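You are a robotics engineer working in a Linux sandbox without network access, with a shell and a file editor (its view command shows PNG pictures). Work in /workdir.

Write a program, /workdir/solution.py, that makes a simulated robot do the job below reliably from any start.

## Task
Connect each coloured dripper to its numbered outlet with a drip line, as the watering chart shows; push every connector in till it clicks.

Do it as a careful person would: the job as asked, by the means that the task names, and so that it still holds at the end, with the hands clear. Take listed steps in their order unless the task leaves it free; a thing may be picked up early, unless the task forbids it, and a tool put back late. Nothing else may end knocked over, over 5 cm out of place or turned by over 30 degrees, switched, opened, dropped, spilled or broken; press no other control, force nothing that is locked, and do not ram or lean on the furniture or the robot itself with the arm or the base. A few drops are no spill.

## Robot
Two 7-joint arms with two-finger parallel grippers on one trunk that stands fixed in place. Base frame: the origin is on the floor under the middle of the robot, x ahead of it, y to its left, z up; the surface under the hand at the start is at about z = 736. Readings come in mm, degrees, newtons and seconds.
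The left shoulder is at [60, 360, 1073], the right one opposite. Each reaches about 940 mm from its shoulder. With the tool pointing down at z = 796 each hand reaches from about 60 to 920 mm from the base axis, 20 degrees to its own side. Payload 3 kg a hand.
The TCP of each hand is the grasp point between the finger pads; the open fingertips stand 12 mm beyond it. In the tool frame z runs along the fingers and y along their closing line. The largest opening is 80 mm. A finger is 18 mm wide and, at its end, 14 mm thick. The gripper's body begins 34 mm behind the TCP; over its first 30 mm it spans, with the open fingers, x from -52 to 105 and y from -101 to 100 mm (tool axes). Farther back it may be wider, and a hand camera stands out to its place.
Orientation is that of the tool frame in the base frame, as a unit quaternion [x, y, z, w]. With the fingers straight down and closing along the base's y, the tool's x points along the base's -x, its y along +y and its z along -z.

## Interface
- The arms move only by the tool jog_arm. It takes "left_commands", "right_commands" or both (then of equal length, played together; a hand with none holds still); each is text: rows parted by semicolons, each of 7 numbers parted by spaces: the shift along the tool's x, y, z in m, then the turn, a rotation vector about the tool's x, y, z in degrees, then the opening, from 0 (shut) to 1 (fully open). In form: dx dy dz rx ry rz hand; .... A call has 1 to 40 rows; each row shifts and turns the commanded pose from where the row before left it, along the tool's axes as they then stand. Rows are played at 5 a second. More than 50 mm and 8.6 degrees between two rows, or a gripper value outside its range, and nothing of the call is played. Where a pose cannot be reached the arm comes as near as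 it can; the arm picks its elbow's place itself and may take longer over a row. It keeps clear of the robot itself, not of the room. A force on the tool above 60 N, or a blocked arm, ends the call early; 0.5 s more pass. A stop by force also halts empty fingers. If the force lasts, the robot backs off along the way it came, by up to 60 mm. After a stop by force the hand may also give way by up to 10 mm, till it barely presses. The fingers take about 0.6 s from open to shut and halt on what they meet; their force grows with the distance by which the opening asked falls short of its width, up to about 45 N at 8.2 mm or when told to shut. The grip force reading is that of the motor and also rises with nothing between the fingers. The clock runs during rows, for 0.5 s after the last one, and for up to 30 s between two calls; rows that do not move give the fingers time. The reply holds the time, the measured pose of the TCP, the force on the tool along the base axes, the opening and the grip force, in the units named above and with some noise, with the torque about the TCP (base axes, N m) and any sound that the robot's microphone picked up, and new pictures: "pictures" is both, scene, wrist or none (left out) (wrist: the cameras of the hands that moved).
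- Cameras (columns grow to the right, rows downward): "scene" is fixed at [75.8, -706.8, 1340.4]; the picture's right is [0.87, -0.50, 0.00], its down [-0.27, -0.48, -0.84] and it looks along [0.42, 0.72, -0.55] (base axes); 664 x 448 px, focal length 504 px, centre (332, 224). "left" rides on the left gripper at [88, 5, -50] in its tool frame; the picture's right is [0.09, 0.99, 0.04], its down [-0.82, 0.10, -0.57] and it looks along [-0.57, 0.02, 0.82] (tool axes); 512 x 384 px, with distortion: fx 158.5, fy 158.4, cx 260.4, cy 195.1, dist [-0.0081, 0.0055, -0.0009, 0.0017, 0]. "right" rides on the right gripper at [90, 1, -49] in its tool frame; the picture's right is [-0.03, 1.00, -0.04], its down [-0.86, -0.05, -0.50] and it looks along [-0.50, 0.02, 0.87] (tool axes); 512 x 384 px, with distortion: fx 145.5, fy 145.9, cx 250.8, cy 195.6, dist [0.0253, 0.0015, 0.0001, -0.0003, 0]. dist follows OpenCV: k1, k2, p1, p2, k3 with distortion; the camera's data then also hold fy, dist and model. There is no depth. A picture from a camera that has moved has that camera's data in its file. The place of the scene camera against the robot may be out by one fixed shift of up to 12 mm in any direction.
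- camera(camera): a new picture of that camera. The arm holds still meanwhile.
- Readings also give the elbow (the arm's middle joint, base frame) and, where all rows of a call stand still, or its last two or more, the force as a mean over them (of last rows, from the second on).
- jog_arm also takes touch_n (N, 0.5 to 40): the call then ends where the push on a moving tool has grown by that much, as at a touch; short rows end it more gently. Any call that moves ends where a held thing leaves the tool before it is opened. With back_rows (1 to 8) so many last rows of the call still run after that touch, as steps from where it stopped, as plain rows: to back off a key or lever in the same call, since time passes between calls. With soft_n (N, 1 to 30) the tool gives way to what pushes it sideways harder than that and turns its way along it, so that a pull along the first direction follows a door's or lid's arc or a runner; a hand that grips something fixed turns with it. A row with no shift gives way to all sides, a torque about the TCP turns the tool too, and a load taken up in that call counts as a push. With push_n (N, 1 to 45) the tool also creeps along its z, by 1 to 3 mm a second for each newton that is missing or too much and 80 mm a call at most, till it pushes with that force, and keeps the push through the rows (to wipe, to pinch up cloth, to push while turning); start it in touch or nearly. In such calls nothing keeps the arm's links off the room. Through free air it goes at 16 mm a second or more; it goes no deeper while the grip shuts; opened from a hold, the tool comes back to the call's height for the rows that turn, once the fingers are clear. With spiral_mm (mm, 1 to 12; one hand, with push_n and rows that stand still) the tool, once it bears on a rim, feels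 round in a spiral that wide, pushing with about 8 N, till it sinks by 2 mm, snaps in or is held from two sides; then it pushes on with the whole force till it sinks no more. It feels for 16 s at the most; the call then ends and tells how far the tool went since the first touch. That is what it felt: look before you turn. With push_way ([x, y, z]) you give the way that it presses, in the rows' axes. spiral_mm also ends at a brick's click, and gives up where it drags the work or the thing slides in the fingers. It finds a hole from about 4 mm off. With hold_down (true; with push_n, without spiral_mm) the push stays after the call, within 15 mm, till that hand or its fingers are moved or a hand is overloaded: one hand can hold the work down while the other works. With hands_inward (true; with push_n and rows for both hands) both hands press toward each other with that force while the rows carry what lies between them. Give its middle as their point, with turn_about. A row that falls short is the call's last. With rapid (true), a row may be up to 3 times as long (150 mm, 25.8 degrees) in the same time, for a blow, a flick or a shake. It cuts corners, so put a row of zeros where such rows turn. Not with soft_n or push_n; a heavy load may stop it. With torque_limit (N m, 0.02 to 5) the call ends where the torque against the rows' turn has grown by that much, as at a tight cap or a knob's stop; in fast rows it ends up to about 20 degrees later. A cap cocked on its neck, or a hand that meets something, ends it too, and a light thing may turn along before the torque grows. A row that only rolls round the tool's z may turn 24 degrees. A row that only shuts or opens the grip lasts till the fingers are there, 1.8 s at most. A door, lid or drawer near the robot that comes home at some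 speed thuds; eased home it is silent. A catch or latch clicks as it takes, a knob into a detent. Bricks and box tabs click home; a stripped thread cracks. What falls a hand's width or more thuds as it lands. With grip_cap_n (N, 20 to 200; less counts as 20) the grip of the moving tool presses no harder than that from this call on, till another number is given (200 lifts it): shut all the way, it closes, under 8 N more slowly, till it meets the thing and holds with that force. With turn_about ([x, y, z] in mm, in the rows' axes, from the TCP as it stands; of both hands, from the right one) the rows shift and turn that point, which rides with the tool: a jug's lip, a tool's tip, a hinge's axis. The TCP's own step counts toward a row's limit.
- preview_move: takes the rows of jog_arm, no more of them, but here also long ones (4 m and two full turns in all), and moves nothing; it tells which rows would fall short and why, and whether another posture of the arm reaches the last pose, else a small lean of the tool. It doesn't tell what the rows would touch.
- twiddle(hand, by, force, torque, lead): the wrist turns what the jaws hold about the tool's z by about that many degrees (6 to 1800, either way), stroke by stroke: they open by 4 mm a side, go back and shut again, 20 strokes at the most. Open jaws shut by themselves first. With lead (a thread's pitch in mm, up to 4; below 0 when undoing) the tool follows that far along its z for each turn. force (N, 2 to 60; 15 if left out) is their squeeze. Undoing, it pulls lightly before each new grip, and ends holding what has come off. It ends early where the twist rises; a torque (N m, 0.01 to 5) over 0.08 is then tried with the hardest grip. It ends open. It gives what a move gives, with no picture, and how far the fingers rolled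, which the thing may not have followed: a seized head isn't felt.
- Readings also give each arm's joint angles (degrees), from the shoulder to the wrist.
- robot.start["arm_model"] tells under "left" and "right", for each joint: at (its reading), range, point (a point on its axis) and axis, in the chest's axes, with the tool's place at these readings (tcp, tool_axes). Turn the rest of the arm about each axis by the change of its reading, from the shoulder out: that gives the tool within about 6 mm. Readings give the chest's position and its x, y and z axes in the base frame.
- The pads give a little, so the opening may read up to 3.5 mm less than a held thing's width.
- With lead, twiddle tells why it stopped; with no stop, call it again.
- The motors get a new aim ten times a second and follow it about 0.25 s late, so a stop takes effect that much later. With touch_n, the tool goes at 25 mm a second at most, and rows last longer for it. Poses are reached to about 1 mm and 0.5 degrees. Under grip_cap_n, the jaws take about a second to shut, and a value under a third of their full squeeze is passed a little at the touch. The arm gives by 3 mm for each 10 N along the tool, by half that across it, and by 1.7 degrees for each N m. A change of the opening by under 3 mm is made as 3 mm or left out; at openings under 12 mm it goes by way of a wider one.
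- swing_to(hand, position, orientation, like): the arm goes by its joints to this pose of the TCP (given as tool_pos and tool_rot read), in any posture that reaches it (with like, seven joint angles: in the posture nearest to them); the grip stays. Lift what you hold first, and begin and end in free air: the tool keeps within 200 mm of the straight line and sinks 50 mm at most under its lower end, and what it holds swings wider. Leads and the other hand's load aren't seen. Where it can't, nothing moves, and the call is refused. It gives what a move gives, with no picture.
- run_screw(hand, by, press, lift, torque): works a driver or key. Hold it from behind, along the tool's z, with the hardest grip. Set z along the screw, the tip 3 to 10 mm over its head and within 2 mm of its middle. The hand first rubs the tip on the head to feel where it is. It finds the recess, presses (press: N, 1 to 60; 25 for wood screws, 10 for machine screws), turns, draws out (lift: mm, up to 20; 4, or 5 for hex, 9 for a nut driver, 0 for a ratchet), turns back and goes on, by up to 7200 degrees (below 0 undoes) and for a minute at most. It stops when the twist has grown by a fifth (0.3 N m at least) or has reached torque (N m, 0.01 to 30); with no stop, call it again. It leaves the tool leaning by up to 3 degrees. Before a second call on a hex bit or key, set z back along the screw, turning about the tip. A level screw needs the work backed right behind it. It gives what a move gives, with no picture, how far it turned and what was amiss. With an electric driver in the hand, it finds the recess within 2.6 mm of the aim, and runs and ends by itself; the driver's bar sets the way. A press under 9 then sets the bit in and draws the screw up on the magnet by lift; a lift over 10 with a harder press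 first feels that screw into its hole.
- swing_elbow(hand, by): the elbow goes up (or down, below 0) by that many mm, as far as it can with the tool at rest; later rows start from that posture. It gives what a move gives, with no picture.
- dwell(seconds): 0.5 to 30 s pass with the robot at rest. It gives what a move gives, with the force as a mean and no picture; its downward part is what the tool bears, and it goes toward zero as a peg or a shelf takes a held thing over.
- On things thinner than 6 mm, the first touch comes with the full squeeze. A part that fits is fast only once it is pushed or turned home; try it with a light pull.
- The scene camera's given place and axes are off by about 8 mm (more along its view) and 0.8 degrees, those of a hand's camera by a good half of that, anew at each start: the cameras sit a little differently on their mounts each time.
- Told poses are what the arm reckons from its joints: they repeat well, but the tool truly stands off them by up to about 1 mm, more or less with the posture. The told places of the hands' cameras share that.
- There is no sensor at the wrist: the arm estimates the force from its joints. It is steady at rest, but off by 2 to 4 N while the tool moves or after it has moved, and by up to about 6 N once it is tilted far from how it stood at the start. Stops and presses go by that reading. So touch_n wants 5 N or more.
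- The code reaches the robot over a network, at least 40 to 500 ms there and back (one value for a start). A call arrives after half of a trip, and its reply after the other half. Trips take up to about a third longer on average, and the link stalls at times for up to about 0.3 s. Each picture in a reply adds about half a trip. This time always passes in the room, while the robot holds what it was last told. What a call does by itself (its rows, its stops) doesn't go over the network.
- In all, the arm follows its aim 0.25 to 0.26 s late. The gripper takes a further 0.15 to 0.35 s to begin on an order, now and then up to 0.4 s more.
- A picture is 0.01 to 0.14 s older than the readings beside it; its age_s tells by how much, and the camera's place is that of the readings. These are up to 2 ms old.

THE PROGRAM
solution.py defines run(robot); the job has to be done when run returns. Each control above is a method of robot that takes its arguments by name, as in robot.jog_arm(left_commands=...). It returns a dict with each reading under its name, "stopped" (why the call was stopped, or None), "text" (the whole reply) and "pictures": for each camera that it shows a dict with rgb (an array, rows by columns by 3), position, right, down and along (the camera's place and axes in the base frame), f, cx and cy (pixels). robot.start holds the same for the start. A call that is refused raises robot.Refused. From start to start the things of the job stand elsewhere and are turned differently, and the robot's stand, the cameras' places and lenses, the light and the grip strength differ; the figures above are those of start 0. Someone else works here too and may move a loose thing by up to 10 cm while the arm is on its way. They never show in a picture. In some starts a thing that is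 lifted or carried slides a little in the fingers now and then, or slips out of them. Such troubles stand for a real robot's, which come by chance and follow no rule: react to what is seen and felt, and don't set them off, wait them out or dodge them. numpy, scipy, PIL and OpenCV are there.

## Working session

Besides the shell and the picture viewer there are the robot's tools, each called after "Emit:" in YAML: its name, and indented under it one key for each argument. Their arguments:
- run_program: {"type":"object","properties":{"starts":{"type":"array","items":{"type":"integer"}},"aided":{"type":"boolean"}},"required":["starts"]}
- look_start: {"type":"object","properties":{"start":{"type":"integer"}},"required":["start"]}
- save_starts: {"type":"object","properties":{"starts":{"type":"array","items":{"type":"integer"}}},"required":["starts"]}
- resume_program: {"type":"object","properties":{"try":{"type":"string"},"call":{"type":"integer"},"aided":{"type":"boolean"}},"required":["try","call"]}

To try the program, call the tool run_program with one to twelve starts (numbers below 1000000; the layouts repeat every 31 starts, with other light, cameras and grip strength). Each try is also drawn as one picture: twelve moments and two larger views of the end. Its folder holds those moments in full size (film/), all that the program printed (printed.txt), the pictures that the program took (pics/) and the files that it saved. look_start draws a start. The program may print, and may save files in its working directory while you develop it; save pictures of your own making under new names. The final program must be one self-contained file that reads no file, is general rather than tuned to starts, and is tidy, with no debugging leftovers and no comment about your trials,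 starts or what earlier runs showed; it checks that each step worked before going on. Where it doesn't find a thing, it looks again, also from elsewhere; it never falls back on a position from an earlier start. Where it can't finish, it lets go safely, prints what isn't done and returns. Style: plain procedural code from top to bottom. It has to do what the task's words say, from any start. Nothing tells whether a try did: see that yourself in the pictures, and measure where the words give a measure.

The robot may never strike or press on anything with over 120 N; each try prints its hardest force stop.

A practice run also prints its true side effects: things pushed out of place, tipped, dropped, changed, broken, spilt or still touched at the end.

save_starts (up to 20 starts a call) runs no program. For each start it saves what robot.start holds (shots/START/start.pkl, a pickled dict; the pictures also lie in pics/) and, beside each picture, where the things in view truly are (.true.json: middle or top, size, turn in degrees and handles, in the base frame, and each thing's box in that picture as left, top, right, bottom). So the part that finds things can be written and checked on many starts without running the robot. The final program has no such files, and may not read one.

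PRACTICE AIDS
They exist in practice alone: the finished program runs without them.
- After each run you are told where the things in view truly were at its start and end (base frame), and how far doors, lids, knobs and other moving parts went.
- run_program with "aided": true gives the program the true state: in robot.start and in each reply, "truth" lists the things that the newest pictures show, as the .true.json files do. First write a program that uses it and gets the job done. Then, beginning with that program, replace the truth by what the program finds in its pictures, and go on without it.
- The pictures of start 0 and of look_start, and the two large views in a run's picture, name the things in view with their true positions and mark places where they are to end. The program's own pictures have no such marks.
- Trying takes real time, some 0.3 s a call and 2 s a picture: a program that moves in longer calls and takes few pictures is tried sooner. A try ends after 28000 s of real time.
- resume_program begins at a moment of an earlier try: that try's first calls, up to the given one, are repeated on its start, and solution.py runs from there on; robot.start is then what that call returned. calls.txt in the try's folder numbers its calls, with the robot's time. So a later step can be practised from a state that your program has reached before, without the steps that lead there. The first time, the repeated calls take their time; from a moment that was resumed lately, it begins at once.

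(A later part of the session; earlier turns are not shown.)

```bash
cd /workdir && cat src/f_take.py
```

```text
# ---------------------------------------------------------------- carrying a connector

def hold_as(job, hand, connector):
    """Note where the connector lies in the tool's axes; the fingers bring it to their middle."""
    place, axes = tool_pose(job, hand)
    job.held[hand] = (connector.centre - place) @ axes * [1, 0, 1], unit(connector.axis @ axes * [1, 0, 1])


def in_hand(job, hand, pose=None):
    """The held connector, with the tool where it is or in that pose."""
    place, axes = pose or tool_pose(job, hand)
    return new_connector(place + axes @ job.held[hand][0], axes @ job.held[hand][1])


def tail_of(connector):
    return connector.centre + CONNECTOR[0][0] * connector.axis


def anchor_for(job, hand):
    """Where the far end of this hand's line is fast: in the other hand, in its port, or nowhere."""
    other = OTHER[hand]
    if job.held[other]:
        return tail_of(in_hand(job, other))
    return tail_of(seated(job, job.goal[other])) if job.goal.get(other) in job.plugged else None


def tail_pose(job, hand, anchor, distance):
    """An easy pose on the hand's own side of the anchor, with the held tail that far from it."""
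    pose = easy(job, hand, LANE, 0, CARRY_HEIGHT + 25)
    offset = tail_of(in_hand(job, hand, pose)) - anchor
    along = np.sqrt(max(distance ** 2 - offset[0] ** 2 - offset[2] ** 2, 0))
    return shifted(pose, [0, SIDE[hand] * along - offset[1], 0])


def give_up(job, hand, why):
    """This hand's hold is of no more use: what it has will be laid down."""
    job.held[hand] = None
    raise Mishap(why)


def check_holds(job):
    for hand in HANDS:
        if job.held[hand]:
            job.last_seen[hand] = in_hand(job, hand).centre
            if not 12.5 < job.reading[hand + "_opening"] < 16.8:
                trace("  opening", hand, job.reading[hand + "_opening"])
                give_up(job, hand, f"the {hand} hand has no proper hold of its connector")


def carry(job, ways, touch=13):
    """Move with a connector in hand, feeling for a snag."""
    for goals in zip(*ways.values()):
        for _ in range(3):
            arrived = move(job, {hand: [goal] for hand, goal in zip(ways, goals)}, step=15, turn=6, touch_n=touch)
            check_holds(job)
            if arrived:
                break
            trace("  carry halted", [(tool_pose(job, h)[0], g[0], force(job, h)) for h, g in zip(ways, goals)])
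            if "out of reach" in job.reading["text"]:
                for hand in HANDS:
                    raise_elbow(job, hand)
        else:
            give_up(job, min(ways), "a hand could not bring its connector where it should go")


def lower_and_release(job, hand, pose):
    """Go over that pose on the bench, down into it, and let go."""
    for goal, step in ((shifted(pose, 40 * UP), 15), (pose, 4)):
        for touch in (8, 14, 20):
            if move(job, {hand: [goal]}, step=step, touch_n=touch) or tool_pose(job, hand)[0][2] < pose[0][2] + 18:
                break
            goal[0][:2] = pose[0][:2] = tool_pose(job, hand)[0][:2]
    job.held[hand] = None
    job.last_seen[hand] = tool_pose(job, hand)[0]
    set_fingers(job, hand, max(AJAR, job.reading[hand + "_opening"] + 8))


def lay_down(job, hand):
    """Put whatever the hand has on the bench, away from the ports, and get clear."""
    job.held[hand] = None
    _, y, z = tool_pose(job, hand)[0]
    if job.opening[hand] == 0 and job.reading[hand + "_opening"] > 2 and z > 30:
        y = np.clip(y + SIDE[hand] * max(z - 140, 0), *sorted(job.limit.values()))
        lower_and_release(job, hand, easy(job, hand, LANE - 15, y, 22, 75))
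    elif job.opening[hand] < AJAR:
        set_fingers(job, hand, max(AJAR, job.reading[hand + "_opening"] + 8))
    park(job, hand)


# ---------------------------------------------------------------- taking a connector

# A grip is (turn, pitch) of the hand. It leans back from the connector, to clear the stalks.
PLUGGING_GRIPS = ((0, 19), (0, 24))
REVERSED_GRIP = (180, 0)        # to move a connector that points where the wrist cannot turn
GRIP_DEPTHS = (7.5, 10.0)       # of the axis under the TCP: on a bare bench, and among lines
GRIP_BACK = 4.5                 # the fingers take the body behind its middle
AJAR = 24.0


def grip_pose(connector, grip, depth=GRIP_DEPTHS[0]):
    turn, pitch = grip
    axes = attitude(connector.yaw + turn, pitch + (0 if turn else np.clip(connector.tilt, -25, 10)))
    return connector.centre - GRIP_BACK * connector.axis + depth * UP, axes


def in_the_way(connector, others, margin=0.0):
    """The other connectors that lie where the fingers would come down beside this one."""
    def gap(other):
        offset = footprint - other.centre
        beside = offset - np.clip(offset @ other.axis, -9, 9)[..., None] * other.axis
        return length(beside[..., :2]).min() - RADIUS

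    along, across = np.meshgrid(np.arange(-12, 9, 2.0), np.r_[-27:-10:2, 11:28:2])
    footprint = (connector.centre + along[..., None] * direction(connector.yaw)
                 + across[..., None] * direction(connector.yaw + 90))
    return [other for other in others
            if other is not connector and other.centre[2] > connector.centre[2] - 10 and gap(other) < margin]


def grip_for(job, hand, connector):
    """The grip with which this hand can get at the connector as it lies, or None."""
    twisted = overtwist(job, hand, connector.centre, connector.yaw)
    grips = () if twisted else PLUGGING_GRIPS
    if twisted or abs(connector.yaw) > 125:
        grips += (REVERSED_GRIP,)
    for grip in grips:
        pose = grip_pose(connector, grip)
        if not overreach(job, hand, pose).any():
            if all(clearance(job, shifted(pose, rise * UP)) > 3 for rise in (0, 45, 95)):
                return grip
    return None


def touch_down(job, hand, pose, opening=0):
    """Lower the fingers to that pose on the bench; tell how far they stayed above it."""
    job.opening[hand] = opening
    above = np.array([min(pose[0][0], max(pose[0][0] - 35, LANE)), pose[0][1], 115])
    if not move(job, {hand: [(above, pose[1]), shifted(pose, 55 * UP)]}):
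        withdraw(job, hand)
        raise Mishap("a place on the bench is out of reach")
    if move(job, {hand: [shifted(pose, 10 * UP)]}, step=5, touch_n=8):
        move(job, {hand: [pose]}, step=1.5, touch_n=6)
    trace("  down", tool_pose(job, hand)[0] - pose[0], force(job, hand))
    return tool_pose(job, hand)[0][2] - pose[0][2]


def nudging_way(job, hand, blocker, connector):
    """Two poses between which shut fingers push the blocker back by its tip; None without room."""
    ahead, across = direction(blocker.yaw), direction(blocker.yaw + 90)
    offset = connector.centre - blocker.centre
    middle = blocker.centre * [1, 1, 0] - 5 * np.sign(offset @ across) * across + (tip_drop(0) + 5.7) * UP
    way = [(middle + along * ahead, attitude(wrapped(blocker.yaw + 90, 180)))
           for along in (43, min(offset @ ahead, 0) - 18)]
    fits = all(clearance(job, pose, HAND + SHUT_FINGERS) > 3 and not overreach(job, hand, pose).any() for pose in way)
    return way if fits else None


def nudge(job, hand, way):
    trace("nudge", hand, way[0][0], way[1][0])
    rise = touch_down(job, hand, way[0])
    move(job, {hand: [shifted(way[1], max(rise, 0) * UP)]}, step=5, touch_n=10)
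    withdraw(job, hand)


def rake(job, hand, connector, end=LANE):
    """Hook the line behind its connector with shut fingers and draw it away from the ports."""
    def pose_at(x, y, rise=0.0):
        pitch = min(np.interp(x, (-100, -30, -16), (5, 25, 33)), roomy_pitch(job, hand, x + 30))
        return at(x, y, tip_drop(pitch) + 1.2 + rise, 0, pitch)

    line = line_behind(job.views, connector)
    plugs = np.array([1e4] + [job.ports[port][1] for port in job.plugged])
    choices = []
    for k in range(3, len(line) - 1):
        y = line[k, 1]
        behind = line[np.abs(line[:, 1] - y) < 15, 0].max() + 6
        x = behind + 9
        while clearance(job, pose_at(x, y), HAND + SHUT_FINGERS) < 2:
            x -= 1.5
        on_body = abs(y - connector.centre[1]) < 28
        worth = min(x - behind, 5) - 0.2 * k - 30 * on_body - 30 * (np.abs(plugs - y).min() < 42)
        choices.append((worth, x, y, x - behind))
    _, x, y, room = max(choices)
    end = min(end, x - 45)
    trace("rake", hand, connector.centre, connector.yaw, "at", x, y, "room", room)
    rise = touch_down(job, hand, pose_at(x, y))
    if rise < 17:
        way = [pose_at(x - 12, y, max(rise - 0.5, 0))] + [pose_at(s, y) for s in np.linspace(x - 20, end, 4)]
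        move(job, {hand: way}, step=5, touch_n=18)
        job.last_seen[hand] = np.array([end - 8, connector.centre[1], RADIUS])
    move(job, {hand: [shifted(tool_pose(job, hand), [3, 0, 25])]}, step=15)
    withdraw(job, hand)


def line_over_edge(job):
    """Place and yaw to pinch a line that runs off the front edge in the last survey; None if none does."""
    points = surveyed_bench(job)
    lines, orange, _ = clutter(job, job.views, points)
    lines &= ~ndimage.maximum_filter(orange, 13)
    lines &= (job.limit["right"] < points[..., 1]) & (points[..., 1] < job.limit["left"])
    first, yaws, steps = np.meshgrid(np.arange(55, lines.shape[1] - 55), np.arange(-45, 46, 5), np.arange(60))
    cells = np.round([steps * np.cos(np.radians(yaws)), first + steps * np.sin(np.radians(yaws))]).astype(int)
    on_line = np.average(lines[tuple(cells)], 2, np.linspace(2, 1, 60))
    best = np.unravel_index(on_line.argmax(), on_line.shape)
    if on_line[best] < 0.85:
        return None
    along = cells[0][best][20:], cells[1][best][20:]
    crowd = ndimage.uniform_filter((lines | orange) * 1.0, 45)
    return points[along][crowd[along].argmin()], yaws[best][0]


def haul_in(job, hand, place, yaw):
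    """Pinch a line that hangs over the edge, lift its end onto the bench and lay it down along the row."""
    x, y, _ = place
    way = np.copysign(1, yaw)
    trace("haul", hand, place, yaw)
    if touch_down(job, hand, at(x, y, tip_drop(0) + 0.7, yaw), AJAR) < 3:
        set_fingers(job, hand, 0)
        trace("  pinched", job.reading[hand + "_opening"])
        lift = [at(x + 20, y, 150, yaw), at(LANE - 40, y - 50 * way, 150, 75 * way)]
        move(job, {hand: [within_reach(job, hand, pose) for pose in lift]}, step=15, turn=6, touch_n=13)
        trace("  lifted", job.reading[hand + "_opening"], tool_pose(job, hand)[0])
        lower_and_release(job, hand, at(LANE - 40, y, 20, 75 * way))
    withdraw(job, hand)


def survey(job, hand, first, last):
    """The loose connectors on that stretch, once no line hangs off it; the views of it are kept."""
    while True:
        ys = sorted((first, last), key=lambda y: abs(y - tool_pose(job, hand)[0][1]))
        ys = np.linspace(*ys, int(abs(last - first) / 135) + 2)
        job.views = look_down(job, hand, [(-135 + 20 * (-1) ** k, y) for k, y in enumerate(ys)])
        hanging = job.hauls_left and line_over_edge(job)
        if not hanging:
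            break
        job.hauls_left -= 1
        haul_in(job, hand, *hanging)
    span = max(min(ys) - 110, job.limit["right"] - 45), min(max(ys) + 110, job.limit["left"] + 50)
    found = find_connectors(job, job.views, (FRONT_EDGE - 63, 90), span)
    trace("survey", hand, [np.r_[c.centre, c.yaw, c.match * 100].round().astype(int) for c in found])
    mark(job, "survey")
    return found


def look_closely(job, hand, connector, views):
    """The same connector as these views show it, and all that lie around it."""
    x, y, _ = connector.centre
    around = find_connectors(job, views, (x - 60, x + 60), (y - 60, y + 60))
    near = [c for c in around if length(c.centre - connector.centre) < 12 and c.axis @ connector.axis > 0.8]
    mark(job, "close")
    if not near:
        trace("  lost sight", connector.centre, [np.r_[c.centre, c.yaw, c.match * 100] for c in around])
        raise Mishap("a connector is no longer where it was seen")
    return min(near, key=lambda c: length(c.centre - connector.centre)), around


def grasp(job, hand, connector, grip):
    """Look at a connector from close by, take it and lift it; tell whether it is fit to plug in."""
    x, y, _ = connector.centre
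    views = look_down(job, hand, [(x, y - 35 * SIDE[hand]), (x, y + 35 * SIDE[hand])], 115)
    connector, _ = look_closely(job, hand, connector, views)
    place, axes = grip_pose(connector, grip)
    way = [(np.array([min(place[0], LANE + 15), place[1], 115]), axes), (np.r_[place[:2], 115], axes),
           (place + 45 * UP, axes)]
    if not move(job, {hand: [within_reach(job, hand, pose) for pose in way]}, look=True):
        raise Mishap("a connector is out of reach")
    connector, around = look_closely(job, hand, connector, views + [snap(job, hand)])
    crowded = crowding(job, views, connector)
    depth = GRIP_DEPTHS[min(crowded, 1)]
    pose = grip_pose(connector, grip, depth)
    if in_the_way(connector, around) or clearance(job, pose) < 1:
        raise Mishap("there is no room for the fingers")
    trace("grasp", hand, np.r_[connector.centre, connector.yaw, connector.tilt, connector.match * 100],
          "crowded", crowded, "grip", grip, true_offset(job, connector))
    job.opening[hand] = AJAR
    move(job, {hand: [shifted(pose, 30 * UP)]}, step=3)
    if move(job, {hand: [shifted(pose, 12 * UP)]}, step=5, touch_n=7):
        move(job, {hand: [pose]}, step=2.5, touch_n=6)
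    short = tool_pose(job, hand)[0] - pose[0]
    trace("  down", short, force(job, hand), np.round(job.reading[hand + "_joint angles"]))
    if depth + short[2] > 11.7 or length(short[:2]) > 3.5:
        raise Mishap("the fingers did not get down beside the connector")
    if job.reading["stopped"]:
        move(job, {hand: [shifted(tool_pose(job, hand), 0.7 * UP)]})
    set_fingers(job, hand, 0)
    hold_as(job, hand, connector)
    trace("  shut", job.reading[hand + "_opening"], job.reading[hand + "_gripper_force"])
    check_holds(job)
    lift = [(np.r_[pose[0][:2], CARRY_HEIGHT - 20], pose[1])]
    if pose[0][0] > LANE + 20:
        lift = [shifted(lift[0], 20 * UP), (np.array([LANE + 15, y, CARRY_HEIGHT]), pose[1])]
    carry(job, {hand: lift})
    return crowded < 2 and grip != REVERSED_GRIP


def set_aside(job, hand):
    """Put the held connector on a bare spot where it is handy to take; a helping hand comes along."""
    def cost(points):
        shift = (points - connector.centre) * [1, 1, 0]
        beyond = [length((points - shoulder(job, hand))[..., :2]) - 740, -(shift @ direction(yaw)) / 4,
                  SIDE[hand] * (points[..., 1] - job.limit[hand]) + 15]
        if anchor is not None and not job.held[other]:
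            beyond.append(length(points - anchor) - LINE_LENGTH + 10)
        twist = overtwist(job, hand, points, connector.yaw + 12 * np.sign(connector.yaw))
        return length(shift - 60 * direction(yaw)) / 10 + np.maximum(beyond, 0).sum(0) + 3 * twist

    connector, other, anchor = in_hand(job, hand), OTHER[hand], anchor_for(job, hand)
    yaw = np.clip(connector.yaw, -85, 85)
    spot = clear_spot(job, cost)
    axes = Rotation.from_euler("z", yaw - connector.yaw, degrees=True).as_matrix() @ tool_pose(job, hand)[1]
    pose = spot + UP - axes @ job.held[hand][0], axes
    if job.held[other]:
        carry(job, {hand: [shifted(pose, 70 * UP)], other: [tail_pose(job, other, spot, LINE_LENGTH - 20)]})
    lower_and_release(job, hand, pose)
    withdraw(job, hand)
    job.last_seen[hand] = spot


def plan_for(job, hand, connector, found):
    """How to get at a connector, as (trouble, grip, way to nudge a blocker); with neither, by raking."""
    x, y, _ = connector.centre
    failures = sum(length(connector.centre - place) < 15 for place in job.failed_at)
    grip = grip_for(job, hand, connector) if failures < 3 else None
    blockers = in_the_way(connector, found, 1.5 + failures)
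    if grip and not blockers:
        return 150 * failures + (0, 60, 220)[crowding(job, job.views, connector)] + grip[0], grip, None
    way = grip and nudging_way(job, hand, blockers[0], connector)
    if way:
        return 150 * failures + 200, None, way
    lines, orange, _ = clutter(job, job.views, grid(np.arange(-260, 0), y + np.arange(-60, 61), 4))
    swept = ndimage.label((lines | orange)[100:max(int(x) + 245, 101), 60])[1]
    return 150 * failures + 120 + 130 * swept if x > -175 and failures < 4 else None, None, None


def take(job, hand, stretch, worth):
    """Take the loose connector of the greatest worth on that stretch; tell whether that worked.

    One that lies too near the ports is raked free first, and a close neighbour is nudged away.
    One that lies against another line, or points where the wrist cannot turn, is first set aside.
    """
    shifts = 0
    for turn in range(8):
        found, ranked = survey(job, hand, *stretch), []
        for connector in (c for c in found if worth(c) is not None):
            trouble, grip, way = plan_for(job, hand, connector, found)
            if trouble is not None:
                again = turn and length((connector.centre - job.last_seen[hand]) * [0.4, 1, 0]) < 25
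                ranked.append((worth(connector) - trouble + 200 * again, connector, grip, way))
        trace("  ranked", [(int(s), g, bool(w), int(c.centre[1])) for s, c, g, w in ranked])
        if not ranked:
            return False
        _, connector, grip, way = max(ranked, key=lambda entry: entry[0])
        job.last_seen[hand] = connector.centre
        job.failed_at.append(connector.centre)
        if grip == REVERSED_GRIP:
            survey(job, hand, connector.centre[1], shoulder(job, hand)[1] + 30 * SIDE[hand])
        if way:
            nudge(job, hand, way)
        elif not grip:
            rake(job, hand, connector)
        elif grasp(job, hand, connector, grip) or (shifts > 1 and grip != REVERSED_GRIP):
            job.failed_at.pop()
            carry(job, {hand: [easy(job, hand, LANE, connector.centre[1])]})
            raise_elbow(job, hand)
            return True
        else:
            set_aside(job, hand)
            shifts += 1
        ys = [*(job.last_seen[hand][1] + [-50, 50]), *(stretch if anchor_for(job, hand) is None else [])]
        stretch = min(ys), max(ys)
    return False


def clear_row(job):
    """Draw the ends away from the foot of the row, where plugged connectors would shut them in."""
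    tried = []
    for _ in range(5):
        near = [c for c in survey(job, "right", job.row_end["right"] - 120, 20)
                if c.centre[0] > -48 and c.axis[1] < 0 and sum(abs(c.centre[1] - y) < 25 for y in tried) < 2]
        if not near:
            return
        connector = max(near, key=lambda c: c.centre[0])
        tried.append(connector.centre[1])
        rake(job, "right", connector, -60)
```

```bash
cd /workdir && cat src/g_plug.py
```

```text
# ---------------------------------------------------------------- plugging in

def presenting(job, hand, centre, tilt=0.0):
    """The pose that has the held connector at that place, pointing at the ports."""
    offset, axis = job.held[hand]
    axes = attitude(0, np.degrees(np.arctan2(axis[2], -axis[0])) + tilt)
    return centre - axes @ offset, axes


def plugging_tilt(job, hand, port):
    """The least tilt of the held connector with which the hand has room to push it home."""
    for tilt in (0, 2, 4, -3):
        place, axes = presenting(job, hand, seated(job, port).centre, tilt)
        if clearance(job, (place, axes)) > 1.5 and axes[0, 2] < 0.5 and place[0] + 12 * axes[0, 2] < -7:
            return tilt
    trace("  no room", clearance(job, (place, axes)), axes[0, 2], place[0] + 12 * axes[0, 2])
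    return give_up(job, hand, "a connector has slid too far in the fingers")


def seen_in_hand(job, view, expected, across):
    """A held connector, by the top of its body's front and the place where its line enters."""
    def span(middle, way):
        steps = np.arange(-26, 26, 0.1)
        points = middle + steps[:, None, None] * way + np.arange(-1.2, 1.3, 0.6)[:, None] * np.cross(way, axis)
        runs, _ = ndimage.label(sample(view, orange, points)[0].min(1) > 0.5)
        return steps[runs == np.bincount(runs, runs > 0).argmax()][[0, -1]]

    orange = orange_share(job, view, 0.28)
    centre, axis, up = expected.centre, expected.axis, np.cross(expected.axis, across)
    (tail, _, _), (back, front, _), _ = CONNECTOR
    front_rise = span(centre + front * axis, up)[1] - RADIUS
    tail_rise = span(centre + tail * axis, up)[0] - LINE_RADIUS
    slope = (front_rise - tail_rise) / (front - tail)
    return new_connector(centre + (front_rise - slope * front) * up, unit(axis + slope * up))


def look_in_hand(job, hand):
    """See how the connector sits in the fingers now; the hand must point at the ports."""
    expected = in_hand(job, hand)
    connector = seen_in_hand(job, snap(job, hand), expected, tool_pose(job, hand)[1][:, 1])
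    trace("in hand", hand, connector.centre - expected.centre, connector.tilt - expected.tilt, connector.match, job.reading[hand + "_opening"], true_offset(job, connector))
    mark(job, "inhand")
    if length(connector.centre - expected.centre) > 7 or abs(connector.tilt - expected.tilt) > 25:
        give_up(job, hand, "a connector does not sit well in the fingers")
    hold_as(job, hand, connector)


def push(job, hand, rise=0.0, **options):
    """Push toward the ports with the whole force, meanwhile rising by that much."""
    axes = tool_pose(job, hand)[1]
    rows = [np.zeros(6)] * 7 + [np.r_[rise / 4 * axes[2], 0, 0, 0]] * 4 + [np.zeros(6)] * 3
    play(job, {hand: rows}, push_n=45, push_way=list(axes[0]), **options)
    trace("pushed", tool_pose(job, hand)[0] - job.ports[3], force(job, hand), job.reading[hand + "_opening"])


def caught_in_hole(job, hand):
    """Tell whether the held connector's tip resists a light move to the side."""
    pose = shifted(tool_pose(job, hand), -0.5 * AHEAD)
    move(job, {hand: [pose]})
    move(job, {hand: [shifted(pose, [0, 5, 0])]}, step=0.7, touch_n=6)
    caught = bool(job.reading["stopped"])
    trace("caught", tool_pose(job, hand)[0] - pose[0], force(job, hand), caught)
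    move(job, {hand: [pose]})
    return caught


def gap_at(job, hand, port):
    """How far the body of the connector in this port stands off its face; None if the port is empty."""
    x, y, z = job.ports[port]
    gaps = np.arange(-3, 24, 0.25)
    for aside in (0, 8, -8):
        view, = look_down(job, hand, [(x, y + aside)], 115)
        orange, _ = sample(view, orange_of(job, view), grid(x - gaps, y + np.arange(-2, 3), z + RADIUS))
        body = ndimage.binary_opening(orange.mean(1) > 0.5, np.ones(48))
        trace("seen in", port, gaps[body][:1], true_offset(job, seated(job, port)))
        mark(job, "seated")
        if body.any():
            return gaps[body][0]
    return None


def let_go(job, hand):
    job.held[hand] = None
    set_fingers(job, hand, AJAR)
    pose = tool_pose(job, hand)
    move(job, {hand: [shifted(pose, [-3, 0, 30]), shifted(pose, [-35, 0, 70])]}, step=15)


def press_home(job, hand, port, gap):
    """Push a connector that sticks in its port on the back of its body, raising its sagging tail."""
    pose, clicks = (seated(job, port).centre + [-30 - gap, 0, 1], attitude(0, 8)), job.clicks
    job.opening[hand] = AJAR - 4
    move(job, {hand: [shifted(pose, [-10, 0, 40])]}, step=10)
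    if move(job, {hand: [pose]}, step=5, touch_n=7):
        set_fingers(job, hand, 12)
        move(job, {hand: [shifted(pose, 14 * AHEAD)]}, step=1, touch_n=6)
        set_fingers(job, hand, 0)
        trace("  tail", tool_pose(job, hand)[0] - job.ports[port], job.reading[hand + "_opening"])
        for rise in (1, 4, 7, 10):
            if job.clicks == clicks and job.reading[hand + "_opening"] > 2:
                move(job, {hand: [(np.r_[tool_pose(job, hand)[0][0], pose[0][1:]] + rise * UP, pose[1])]})
                push(job, hand, rise=3)
    let_go(job, hand)


def make_sure(job, hand, port):
    """See that a connector is in its port, and press it again if it has not clicked."""
    job.plugged.discard(port)
    for presses_left in (2, 1, 0):
        gap, clicks = gap_at(job, hand, port), job.clicks
        if gap is None or gap > 5:
            job.clicked.discard(port)
        if gap is None:
            raise Mishap(f"port {port} is empty")
        if port in job.clicked or not presses_left:
            break
        press_home(job, hand, port, gap)
        if job.clicks > clicks:
            job.clicked.add(port)
    job.plugged.add(port)


def insert(job, hand, port):
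    """Feel for the hole with the held connector, push it in till it clicks, and let go."""
    hole, clicks = job.ports[port], job.clicks
    carry(job, {hand: [presenting(job, hand, hole + [-45, 0, 35])]})
    for search in (3, 5, 7):
        look_in_hand(job, hand)
        tilt = plugging_tilt(job, hand, port)
        home = presenting(job, hand, seated(job, port).centre, tilt)
        ready = presenting(job, hand, hole + [-28, 0, 0.7 - 0.4 * tilt], tilt)
        trace("  tilt", tilt, np.degrees(np.arcsin(home[1][0, 2])))
        carry(job, {hand: [shifted(ready, [-4, 0, 18]), ready]}, touch=9)
        push(job, hand, spiral_mm=search)
        if job.clicks > clicks or caught_in_hole(job, hand):
            if job.clicks == clicks and tool_pose(job, hand)[0][0] < home[0][0]:
                push(job, hand, rise=2)
            let_go(job, hand)
            if job.clicks > clicks:
                job.clicked.add(port)
            return
        slid = tool_pose(job, hand)[0][0] > home[0][0] - 5
        carry(job, {hand: [shifted(tool_pose(job, hand), -14 * AHEAD)]}, touch=25)
        if slid:
            break
    give_up(job, hand, "the connector did not go in")


def plug_in(job, hand, port):
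    """Insert the held connector, or else lay it down; then look what the port holds."""
    try:
        insert(job, hand, port)
    except Mishap as mishap:
        print(f"port {port}: {mishap}")
        trace("INSERT FAILED", port, mishap)
        lay_down(job, hand)
    make_sure(job, hand, port)
```

```bash
cd /workdir && cat src/c_station.py src/d_connectors.py; cat kin.py; cat tt.sh; cat check.py; cat elb.py; cat ed.py
```

```text
# ---------------------------------------------------------------- ports and chart

def rebase(job, origin, along):
    """Move the bench frame to that origin, with its y axis along that level direction."""
    along = unit(np.array([along[0], along[1], 0.0])) * np.sign(along[1])
    job.origin = job.origin + job.axes @ origin
    job.axes = job.axes @ np.stack([np.cross(along, UP), along, UP], 1)


def dripper_row(job, views):
    """Rough middles of the four coloured drippers, which stand in one row; None if not seen."""
    spots = []
    for view in views:
        for name, pixel, size in colour_blobs(job, view):
            place = at_height(view, sight_lines(view, pixel), 35)[0]
            depth = (place - view.eye) @ view.axes[:, 2]
            area = size * (depth / view.lens[0, 0]) ** 2 * depth / length(place - view.eye)
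            if 600 < area < 4500 and 400 < place[0] < 900 and abs(place[1]) < 650:
                spots.append((name, place))
    best = None
    for (_, one), (_, two) in itertools.combinations(spots, 2):
        along = unit(one - two + 1e-9)
        if length(one - two) > 250 and abs(along[0]) < 0.5:
            near = [(n, p) for n, p in spots if abs((p - one) @ np.cross(along, UP)) < 18]
            if len({n for n, _ in near}) == len(HUES) and len(near) > len(best or []):
                best = near
    return best and [np.median([p for n, p in best if n == name], 0) for name in HUES]


def find_row(job):
    """Set a rough bench frame from the drippers, seen from high up."""
    views = []
    for x, y, z in ((470, 170, 320), (540, 240, 340), (420, 130, 360)):
        views += look_from(job, {h: at(x, SIDE[h] * y, z) for h in HANDS})
        balance_white(job, views, grid(np.arange(450, 520, 4), np.arange(-300, 300, 4), 0))
        row = dripper_row(job, views)
        if row:
            right, left = min(row, key=lambda p: p[1]), max(row, key=lambda p: p[1])
            rebase(job, (left + right) / 2 * [1, 1, 0], left - right)
            rebase(job, -8 * AHEAD, (0, 1))
            job.row_end = {h: SIDE[h] * length(left - right) / 2 for h in HANDS}
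            return
    raise Stuck("the drippers were not found")


def calibrate(job):
    """Look at the bench from several sides to correct both cameras and find its height."""
    middle = {"left": job.row_end["left"] - 180, "right": job.row_end["left"] - 600}
    stances = ((-90, -50, 185, 0, -25, 0), (-125, 40, 165, 50, -20, 0), (-125, 10, 150, 0, -10, 25),
               (-110, 0, 110, 0, 10, 0), (-125, -10, 150, 0, -10, -25), (-125, -40, 165, -50, -20, 0),
               (-90, 60, 185, 0, -25, 0))
    views = []
    for lower in (0, 30):
        for x, y, z, *angles in stances:
            views += look_from(job, {h: at(x, middle[h] + y, z - lower, *angles) for h in HANDS})
        heights = [fit_mount(job, h, [v for v in views if v.hand == h], middle[h]) for h in HANDS]
        if None not in heights and abs(heights[0] - heights[1]) < 3:
            rebase(job, np.mean(heights) * UP, (0, 1))
            for view in views:
                place_view(job, view)
            balance_white(job, views, grid(np.arange(-230, -20, 4), np.arange(-400, 300, 4), 0))
            return
    raise Stuck("the cameras do not agree on the bench top")


def dark_spots(job, view):
    """Small round dark spots near the plane of the ports, as (eye, ray, colour around)."""
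    points = grid(0, view.eye[1] + np.arange(-190, 190, 0.5), np.arange(15, 65, 0.5))
    colours, _ = sample(view, view.rgb * job.gain[view.hand].astype(np.float32), points)
    bright = blur(colours.max(2), 2)
    ring = [(int(11 * np.cos(a)), int(11 * np.sin(a))) for a in np.arange(16) * np.pi / 8]
    around = np.min([np.roll(bright, shift, (0, 1)) for shift in ring], 0)
    pit = blur(bright, 7) - blur(bright, 2.5)
    spots = []
    for r, c in np.argwhere((pit == cv2.dilate(pit, np.ones((9, 9)))) & (bright < 0.82 * around - 0.01)):
        if 12 < r < pit.shape[0] - 12 and 12 < c < pit.shape[1] - 12:
            colour = np.median([colours[r + i, c + j] for i, j in ring], 0)
            spots.append((view.eye, points[r, c] - view.eye, colour))
    return spots


def holes_in_row(job, views):
    """Places and surrounding colours of the holes that lie in one level row, left to right."""
    def on_plane(plane):
        normal = np.array([1.0, -plane[1] / 300, 0.0])
        return eyes + rays * ((plane[0] - eyes @ normal) / (rays @ normal))[:, None]

    def gaps(plane):
        points = on_plane(plane)
        return points[:, None] - points

    spots = [spot for view in views for spot in dark_spots(job, view)]
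    if len(spots) < 10:
        return []
    eyes, rays, colours = map(np.array, zip(*spots))
    plane = max(itertools.product(np.arange(-25.0, 26), np.arange(-16.0, 17)),
                key=lambda p: np.exp(-(length(gaps(p)) / 2) ** 2).sum())
    same = length(gaps(plane)) < 4
    plane = least_squares(lambda p: gaps(p)[same].ravel(), plane, loss="cauchy").x
    points = on_plane(plane)
    level = np.abs(points[:, 2] - np.median(points[same.sum(1) > 1, 2])) < 2.5
    holes = []
    for k in np.argsort(-points[:, 1]):
        group = same[k] & level
        if group.sum() > 1:
            weights = unit(rays[group])[:, 0] ** 4
            holes.append((np.average(points[group], 0, weights), np.median(colours[group], 0)))
            level &= ~group
    return holes


def colour_name(rgb):
    hue, saturation, _ = cv2.cvtColor(np.float32([[rgb]]), cv2.COLOR_RGB2HSV)[0, 0]
    return "white" if saturation < 0.3 else min(HUES, key=lambda name: hue_gap(hue, HUES[name]))


def name_ports(holes):
    """Outlets are five evenly spaced holes on grey, the others are drippers; None if not so."""
    names = [colour_name(colour) for _, colour in holes]
    for first in range(len(holes) - len(COLOURS) + 1):
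        run = slice(first, first + len(COLOURS))
        if set(names[run]) == {"white"} and np.ptp(np.diff([p[1] for p, _ in holes[run]])) < 4:
            names[run] = range(1, len(COLOURS) + 1)
            if len(set(names)) == len(names) == 2 * len(COLOURS):
                return {name: place for name, (place, _) in zip(names, holes)}
    return None


def find_ports(job):
    """Pass along the row, find its ten holes and set the final bench frame by them."""
    left, right = job.row_end["left"], job.row_end["right"]
    views = []
    for shift, height in ((0, 90), (-35, 100), (20, 82)):
        for k in range(5):
            views += look_from(job, {"left": at(-60, left - 10 + shift - 85 * k, height, 0, 24),
                                     "right": at(-60, right + shift + 80 * (4 - k), height, 0, 24)})
        ports = name_ports(holes_in_row(job, views))
        if ports:
            places = {name: job.origin + job.axes @ place for name, place in ports.items()}
            row = list(ports.values())
            rebase(job, ports[3] * [1, 1, 0], row[0] - row[-1])
            job.ports = {name: (place - job.origin) @ job.axes for name, place in places.items()}
            ys = [place[1] for place in job.ports.values()]
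            job.row_end = {"left": max(ys), "right": min(ys)}
            job.limit = {"left": max(ys) + 75, "right": min(ys) - 345}
            trace("ports", job.origin, [p for p in job.ports.values()])
            mark(job, "ports")
            return
    raise Stuck("the outlets and the drippers' holes were not found")


def swatch_column(job, views):
    """Places of the chart's four coloured swatches, which stand one above the other."""
    seen = {name: [] for name in HUES}
    for view in views:
        for name, pixel, _ in colour_blobs(job, view):
            seen[name].append((view.eye, view.axes @ sight_lines(view, pixel)[0]))
    spots = []
    for name, sightings in seen.items():
        for pair in itertools.combinations(sightings, 2):
            point, miss = meeting_point(*map(np.array, zip(*pair)))
            if miss < 2.5 and 120 < point[0] < 400 and abs(point[1]) < 250 and 35 < point[2] < 350:
                spots.append((name, point))
    columns = [[(n, p) for n, p in spots if abs(p[1] - seed[1]) < 6] for _, seed in spots]
    column = max(columns, key=lambda c: (len({n for n, _ in c}), len(c)), default=[])
    return {name: np.median([p for n, p in column if n == name], 0) for name in {n for n, _ in column}}


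def chart_rows(views, swatches):
    """The outlet of each colour; white has the free row that also begins with a number tile."""
    def row_start(row):
        across, down = np.meshgrid(np.arange(1.2, 2.8, 0.05), np.arange(-0.35, 0.36, 0.05))
        points = places[0] + (row + down[..., None]) * step + across[..., None] * [0, length(step), 0]
        strips = [sample(view, view.rgb.mean(2) / np.percentile(view.rgb, 97), points) for view in views]
        return sum(grey * ok for grey, ok in strips).sum(0) / np.ma.masked_equal(sum(ok for _, ok in strips).sum(0), 0)

    if len(swatches) < len(HUES):
        return None
    names = sorted(swatches, key=lambda name: -swatches[name][2])
    places = np.array([swatches[name] for name in names])
    drops = places[0, 2] - places[:, 2]
    rows = list(np.round(drops / np.median(np.diff(drops))).astype(int))
    step = (places[-1] - places[0]) / rows[-1]
    if len(set(rows)) < len(rows) or rows[-1] >= len(COLOURS) or np.abs(drops / step[2] + rows).max() > 0.25:
        return None
    usual = np.ma.array([row_start(row) for row in rows]).mean(0)
    gaps = {row: abs(row_start(row) - usual) / usual.mean()
            for row in range(rows[-1] + 1 - len(COLOURS), len(COLOURS)) if row not in rows}
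    trace("chart", {r: (round(float(g.mean()), 3), int(g.count())) for r, g in gaps.items()})
    alike = [row for row, gap in gaps.items() if gap.count() > 0.6 * gap.size and gap.mean() < 0.17]
    order = sorted(zip(rows + alike, names + ["white"]))
    return {name: number for number, (_, name) in enumerate(order, 1)} if len(alike) == 1 else None


def read_chart(job):
    views = []
    for height, pitch in ((230, 22), (270, 18), (200, 26)):
        for ys in ((130, -130), (40, -220), (220, -40)):
            views += look_from(job, {h: at(-60, y, height, -y / 6, pitch) for h, y in zip(HANDS, ys)})
        facing = [view for view in views if abs(view.eye[1]) < 200]
        job.chart = chart_rows(facing, swatch_column(job, facing)) or {}
        if job.chart:
            return
    raise Stuck("the watering chart could not be read")


# ---------------------------------------------------------------- seeing connectors

# Round parts along a connector's axis, as (from, to, radius): tail, body and tip; then its line.
CONNECTOR = ((-22.5, -12.5, 4.3), (-12.5, 12.5, 8.0), (12.5, 22.5, 2.5))
LINE_STUB = ((-34.0, -23.0, 2.0),)
RADIUS = 8.0
LINE_RADIUS = 2.5
LINE_LENGTH = 495.0             # between the tails of its two connectors
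COLOUR_BLEED = 0.3              # pixels by which orange spreads beyond an edge


def direction(yaw, tilt=0.0):
    yaw, tilt = np.radians([yaw, tilt])
    return np.array([np.cos(yaw) * np.cos(tilt), np.sin(yaw) * np.cos(tilt), np.sin(tilt)])


def new_connector(centre, axis, match=1.0):
    return SimpleNamespace(centre=centre, axis=axis, match=match, tilt=np.degrees(np.arcsin(axis[2])),
                           yaw=np.degrees(np.arctan2(axis[1], axis[0])))


def orange_share(job, view, least_saturation):
    """How much of each pixel is connector orange, from 0 to 1."""
    hue, saturation, value = cv2.split(hsv_of(job, view))
    sure = (hue_gap(hue, 24) < 11) & (saturation > least_saturation) & (value > 0.18)
    chroma = saturation * value * (hue_gap(hue, 23) < 15)
    full = cv2.dilate(chroma * sure, np.ones((5, 5)))
    return np.clip((chroma / (full + 1e-6) - 0.15) / 0.65, 0, 1) * (full > 0)


def orange_of(job, view):
    if not hasattr(view, "orange"):
        view.orange = orange_share(job, view, 0.5)
    return view.orange


def patch_around(job, views, place):
    """The pixels of these views around a place: their rays, sizes, orange and darkness."""
    columns = []
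    for view in views:
        (u, v), depth = project(view, place), (place - view.eye) @ view.axes[:, 2]
        height, width = view.clear.shape
        if not (8 < u < width - 8 and 8 < v < height - 8 and depth > 30):
            continue
        size = depth / view.lens[0, 0]
        stride = max(int(1.2 / size), 1)
        half = int(40 * length(place - view.eye) / depth / size)
        rows, cols = np.mgrid[max(int(v) - half, 0):min(int(v) + half, height):stride,
                              max(int(u) - half, 0):min(int(u) + half, width):stride].reshape(2, -1)
        rays = unit(sight_lines(view, np.c_[cols, rows]) @ view.axes.T)
        near = (length(np.cross(rays, place - view.eye)) < 38) & (view.clear[rows, cols] > 0)
        if near.sum() > 100:
            rows, cols, rays = rows[near], cols[near], rays[near]
            bright = view.rgb[rows, cols].max(1)
            dark = np.clip((0.8 - bright / np.percentile(bright, 60)) / 0.3, 0, 1)
            orange = orange_of(job, view)[rows, cols]
            columns.append((view.eye + 0 * rays, rays, np.full(len(rays), size), orange, dark * (1 - orange)))
    pixels = dict(zip(("eyes", "rays", "size", "orange", "dark"), map(np.concatenate, zip(*columns))))
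    return SimpleNamespace(views=len(columns), **pixels)


def silhouette(patch, centre, axis, parts=CONNECTOR, soft=0.45):
    """How much of each pixel these round parts would cover."""
    cos = patch.rays @ axis
    sin = np.sqrt(np.maximum(1 - cos ** 2, 1e-4))
    offset = patch.eyes - centre
    along = (offset @ axis - cos * np.einsum("ij,ij->i", offset, patch.rays)) / sin
    across = np.abs(np.einsum("ij,ij->i", offset, patch.rays @ np.cross(np.eye(3), axis))) / sin
    gap = np.inf
    for start, end, radius in parts:
        cap = np.abs(cos) * np.sqrt(np.maximum(radius ** 2 - across ** 2, 0))
        beyond = np.abs(along - (start + end) / 2 * sin) - (end - start) / 2 * sin - cap
        gap = np.minimum(gap, np.maximum(across - radius, beyond))
    return 0.5 - 0.5 * np.tanh((gap / patch.size - COLOUR_BLEED) / (2 * soft))


def misfit(values, patch, others=0.0, soft=0.45):
    """Pixel by pixel, how far a connector at (x, y, z, yaw, tilt) is from what is seen."""
    centre, axis = values[:3], direction(*values[3:])
    drawn = np.maximum(silhouette(patch, centre, axis, soft=soft), others)
    line = silhouette(patch, centre, axis, LINE_STUB, soft)
    return np.r_[(drawn - patch.orange) * (1 - 0.7 * patch.dark), 0.7 * line * (1 - patch.dark) * (1 - others)]


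def match_of(values, patch, others=0.0):
    """The share of a connector's outline, and of its close surroundings, that is as expected."""
    centre, axis = values[:3], direction(*values[3:])
    drawn = silhouette(patch, centre, axis)
    around = silhouette(patch, centre, axis, ((-24, 24, RADIUS + 3),))
    wrong = np.abs(np.maximum(drawn, others) - patch.orange) * (1 - 0.7 * patch.dark) * around
    return 1 - wrong.sum() / ((drawn * (1 - others)).sum() + 1e-6)


def fit_lying(patch, seeds, neighbours):
    """The connector that fits a patch best, either way round; flat on the bench is likeliest."""
    def residuals(values, soft):
        raised = np.array([values[2] - RADIUS, values[4] / 3])
        return np.r_[misfit(values, patch, others, soft), raised / (1 + raised ** 2) ** 0.25, min(raised[0], 0)]

    others = np.max([0 * patch.size] + [silhouette(patch, c.centre, c.axis) for c in neighbours], 0)
    best = min(seeds, key=lambda seed: length(residuals(seed, 0.9)))
    fits = []
    for values in (best, best + [0, 0, 0, 180, -2 * best[4]]):
        for soft in (1.0, 0.45):
            fit = least_squares(residuals, values, args=(soft,), x_scale=[1, 1, 1, 4, 4], ftol=2e-3, max_nfev=15)
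            values = fit.x
        fits.append(fit)
    values = min(fits, key=lambda f: f.cost).x
    return new_connector(values[:3], direction(*values[3:]), match_of(values, patch, others))


def find_connectors(job, views, xs, ys):
    """The loose connectors between these limits that two or more of the views show."""
    def beside(place, connectors):
        return [c for c in connectors if length(c.centre - place) < 70]

    def blank(connector):
        along = np.clip((points - connector.centre) @ connector.axis, -9, 9)
        orange[length((points - connector.centre - along[..., None] * connector.axis)[..., :2]) < 11] = 0

    points = grid(np.arange(*xs, 2.0), np.arange(*ys, 2.0), [RADIUS + 2, 30, 50])
    seen = [[sample(view, orange_of(job, view), points[:, :, k]) for k in range(3)] for view in views]
    shares, ok = np.array(seen).transpose(2, 0, 3, 4, 1)
    orange = ((shares * ok).sum(0) - (shares * ok).max(0)) / np.maximum(ok.sum(0) - 1, 1)
    found, plugged = [], [seated(job, port) for port in job.plugged]
    for _ in range(40):
        peaks = blur(np.ascontiguousarray(orange), 2.5) * [1, 0.85, 0.8]
        if peaks.max() < 0.35:
            break
        place = points[np.unravel_index(peaks.argmax(), peaks.shape)]
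        orange[length(points - place) < 11] = 0
        patch = patch_around(job, views, place)
        neighbours = beside(place, found + plugged)
        core = silhouette(patch, place, AHEAD, ((-6, 6, 6),)) if patch.views > 1 else None
        if core is None or sum(silhouette(patch, c.centre, c.axis) @ core for c in neighbours) > 0.5 * core.sum():
            continue
        seeds = [np.r_[place[:2] + shift, place[2] - 2, yaw, 0] for yaw in range(0, 360, 30)
                 for shift in ((0, 0), (6, 0), (-6, 0), (0, 6), (0, -6))]
        connector = fit_lying(patch, seeds, neighbours)
        if connector.match > 0.2:
            found.append(connector)
            blank(connector)
    for k, connector in enumerate(found):
        neighbours = beside(connector.centre, found[:k] + found[k + 1:] + plugged)
        patch = patch_around(job, views, connector.centre)
        if neighbours and patch.views:
            found[k] = fit_lying(patch, [np.r_[connector.centre, connector.yaw, connector.tilt]], neighbours)
    return [connector for connector in found if connector.match > 0.55]


def seated(job, port):
    """A connector as it sits when pushed home in this port."""
    return new_connector(job.ports[port] - 11.5 * AHEAD, AHEAD)


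def darkness(views, points):
    """How dark these points are against the bench around them, from 0 to 1."""
    middle = points.reshape(-1, 3).mean(0)
    around = grid(middle[0] + np.arange(-60, 40, 4), middle[1] + np.arange(-60, 60, 4), 0)
    total, count = 0.0, 1e-6
    for view in views:
        bench, bench_ok = sample(view, view.rgb.max(2), around)
        bright, ok = sample(view, view.rgb.max(2), points)
        if bench_ok.any():
            total = total + ok * np.clip((0.85 - bright / np.percentile(bench[bench_ok], 65)) / 0.45, 0, 1)
            count = count + ok
    return total / count


def line_behind(views, connector):
    """Points every 4 mm along the first 140 mm of a connector's line: the darkest smooth bend."""
    steps = np.arange(1, 36) / 35
    shapes = np.array(list(itertools.product((-6, 0, 6), range(-150, 151, 10), range(-100, 101, 10))))
    headings = np.radians(connector.yaw + 180 + shapes @ [steps ** 0, steps, steps ** 2 - steps])
    tail = (connector.centre - 22 * connector.axis) * [1, 1, 0] + [0, 0, 4]
    points = tail + 4 * np.cumsum(np.stack([np.cos(headings), np.sin(headings), 0 * headings], -1), 1)
    score = np.average(darkness(views, points), 1, 1.5 - steps) - np.abs(shapes).sum(1) / 1500
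    return points[score.argmax()]


def clutter(job, views, points):
    """Which points of a 1 mm grid show a line, which a connector, and which are seen at all.

    The gaps between the planks are dark too, but too thin to count as lines.
    """
    lines, orange, seen = np.zeros((3, *points.shape[:2]), bool)
    for view in views:
        bright, ok = sample(view, view.rgb.max(2), points)
        ok &= length((points - view.eye)[..., :2]) < 0.8 * view.eye[2]
        if ok.any():
            bright = np.where(ok, bright, np.median(bright[ok]))
            bench = cv2.medianBlur((255 * bright).astype(np.uint8), 71) / 255
            tinted = cv2.dilate(sample(view, orange_of(job, view), points)[0], np.ones((3, 3))) > 0.3
            lines |= ok & (blur((1 - bright / (bench + 1e-3)) * ~tinted, 2) > 0.33)
            orange |= ok & tinted
            seen |= ok
    return ndimage.binary_opening(lines, np.ones((2, 2))), orange, seen


def crowding(job, views, connector):
    """0 if no line lies where the fingers come down, 1 if one does, 2 if one would be pinched."""
    along, across = np.meshgrid(np.arange(-60, 61), np.arange(-60, 61))
    lines, _, _ = clutter(job, views, connector.centre - 4 * UP + along[..., None] * direction(connector.yaw)
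                          + across[..., None] * direction(connector.yaw + 90))
    between = lines[(np.abs(along - 4) < 18) & (np.abs(across) < 14)].sum()
    under = lines[(np.abs(along + 2) < 12) & (np.abs(np.abs(across) - 20) < 7)].sum()
    return 2 if between + min(under, 25) > 60 else int(under > 15)


from off import *
from tr import things
def chain(model,q):
    R=np.eye(3);t=np.zeros(3);pts=[];axs=[]
    rots=Rotation.from_rotvec(np.array(model['axis'])*np.radians(q-np.array(model['at']))[:,None]).as_matrix()
    for p,a,r in zip(np.array(model['point']),np.array(model['axis']),rots):
        pts.append(R@p+t);axs.append(R@a)
        t=t+R@(p-r@p);R=R@r
    return R@np.array(model['tcp'])+t+[0,0,1073],R@np.array(model['tool_axes']).T,np.array(pts)+[0,0,1073],np.array(axs)
def ik(model,pose,q0,margin=4):
    lo,hi=np.array(model['range']).T
    def res(q):
        p,R,pts,_=chain(model,q)
        return np.r_[p-pose[0],3*turn_between(R,pose[1]),0.004*(pts[3,2]-1400),0.001*(q-q0)]
    f=least_squares(res,np.clip(q0,lo+margin+1,hi-margin-1),bounds=(lo+margin,hi-margin),max_nfev=60,ftol=1e-4)
    return (f.x,chain(model,f.x)[2][3]) if length(f.fun[:6])<1 else None
def layout(i):
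    F=pickle.load(open('frames.pkl','rb'))
    o,ex,ey=F[i]; T=things(i)
    lines=[t for t in T if t['name']=='drip line']; out=[]
    for t in T:
        if t['name']!='line connector': continue
        c=np.array(t['centre']); ks=[np.array(k) for l in lines for k in l.get('corners',[]) if 17<np.linalg.norm(np.array(k)-c)<24]
        if not ks: continue
        a=(c-ks[0])[:2]
        out.append(dict(c=c,yaw=np.degrees(np.arctan2(a[1],a[0])),rel=np.array([(c[:2]-o)@ex,(c[:2]-o)@ey]),ryaw=np.degrees(np.arctan2(a@ey,a@ex))))
    return o,np.degrees(np.arctan2(ex[1],ex[0])),sorted(out,key=lambda d:-d['rel'][1])
M=pickle.load(open('shots/0/start.pkl','rb'))['arm_model']
def analytic(hand,pose,q7s=np.arange(-204,116,3.0)):
    """all (q7, elbow, q4,q5,q6) for the pose"""
    S=np.array([60,SIDE[hand]*360,1073.]); p,R=pose; out=[]
    top=p-207.2*R[:,2]
    for q7 in q7s:
        a=np.radians(q7); f=-R[:,0]*np.cos(a)-R[:,1]*np.sin(a)   # direction wrist centre -> top
        W=top-88*f; n=np.cross(-R[:,2],f)      # joint 6 axis
        d=length(W-S)
        l1,l2=np.hypot(316,82.5),np.hypot(384,82.5)
        c=(l1*l1+l2*l2-d*d)/(2*l1*l2)
        if abs(c)>1: continue
        q4=180-np.degrees(np.arccos(c))+14.63+12.13
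        if q4>171: continue
        b=np.arccos((l2*l2+d*d-l1*l1)/(2*l2*d)); ang=b+np.radians(12.13)
        u=(S-W)/d; up=u-(u@n)*n
        if np.cos(ang)>length(up): continue
        for sg in (1,-1):
            g=sg*np.arccos(np.cos(ang)/length(up)); fa=unit(up)*np.cos(g)+np.cross(n,unit(up))*np.sin(g)  # wrist -> back along forearm
            side=unit(fa-(fa@u)*u); E=W+l2*(u*np.cos(b)+side*np.sin(b))
            n4=np.cross(u,side)
            q5=np.degrees(np.arctan2(np.cross(n4,n)@fa,n4@n))
            q6=np.degrees(np.arctan2(-fa@f,-fa@R[:,2]))
            ua=Rotation.from_rotvec(-n4*np.radians(14.63)).apply(unit(E-S))
            q2=np.degrees(np.arccos(ua[2]))
            if abs(q5)<160 and -29<q6<175 and q2<95: out.append((q7,E,q4,q5,q6,q2))
    return out
if __name__=='__main__':
    q=np.array([86,48,-37,97,20,53,114.]); p,R,pts,_=chain(M['left'],q); print(pts[3],analytic('left',(p,R),[114]))
    for i in list(range(31))+[48,51,5000]:
        try: o,yaw,L=layout(i)
        except KeyError: continue
        if not L: continue
        txt=[]
        for d in L:
            r=[]
            for h in (HANDS if d['rel'][1]>60 else HANDS[::-1]):
                best=-1
                for roll in (0,):
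                    s=analytic(h,(d['c']+[0,0,8],attitude(d['yaw'],15,roll)))
                    if s: best=max(best,max(x[1][2] for x in s))
                r.append('--' if best<0 else f'{(best-1073)/10:.0f}')
            txt.append(('L' if d['rel'][1]>60 else 'R')+'/'.join(r))
        print(i,o.astype(int),round(yaw),' '.join(txt))
#!/bin/sh
# compact trace
sed -e '1,4d' -e '/(plug_in push_in) (stopped in row/d' -e '/ tug) (stopped in row/d' -e 's/the force on the tool changed by as much as was asked.*/TOUCH/' -e 's/the \(left\|right\) tool went since the first touch/went/' -e 's/; the comm.*//' -e 's/  */ /g' "$1/trace.txt" | cut -c1-${2:-190}
"""check end state of aided runs from log truth: which ports joined, depth"""
import pickle,sys,numpy as np
for run in sys.argv[1:]:
    L=pickle.load(open(run+'/log.pkl','rb'))
    tr=open(run+'/trace.txt').read().split('\n')
    c=lambda s:sum(s in l for l in tr)
    print(run,'mish',c('MISHAP'),'rake',c(' rake '),'nudge',c(' nudge '),'rev',c('grip (180'),'crowd2',c('crowded 2'),'press',c(' tail '),'halt',c('carry halted'),'OOR',c('OOR'),'thud',c('thud'),'snaps',c('snap'),'uncaught',sum('caught [' in l and 'False' in l for l in tr),tr[-2][-40:])
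import pickle,sys,numpy as np
np.set_printoptions(precision=0,suppress=True)
for run in sys.argv[1:]:
    L=pickle.load(open(run+'/log.pkl','rb'))
    m=[r[1] for k,r in L if k=='mark'][-1]; R=[r for k,r in L if k=='reply']
    out=[]
    for h in ('left','right'):
        E=np.array([np.r_[n,(np.array(r[h+'_elbow'])-m['origin'])@m['axes']] for n,r in enumerate(R) if h+'_elbow' in r])
        s=1 if h=='left' else -1
        out+=[h[0],'out',E[(s*E[:,2]).argmax()],'low',E[E[:,3].argmin()]]
        if h=='left' and '34' in run: print(E[(E[:,0]>109)&(E[:,0]<118)])
    print(run[5:],int(m['origin'][0]),'sh',(np.array([60,360,1073])-m['origin'])@m['axes'],*out)
def sub(path,a,b,n=1):
    s=open(path).read()
    assert s.count(a)>=1,(path,a)
    open(path,'w').write(s.replace(a,b) if n==0 else s.replace(a,b,n))
def between(path,a,b,new):
    s=open(path).read()
    i=s.index(a); j=s.index(b,i) if b else len(s)
    open(path,'w').write(s[:i]+new+s[j:])
```

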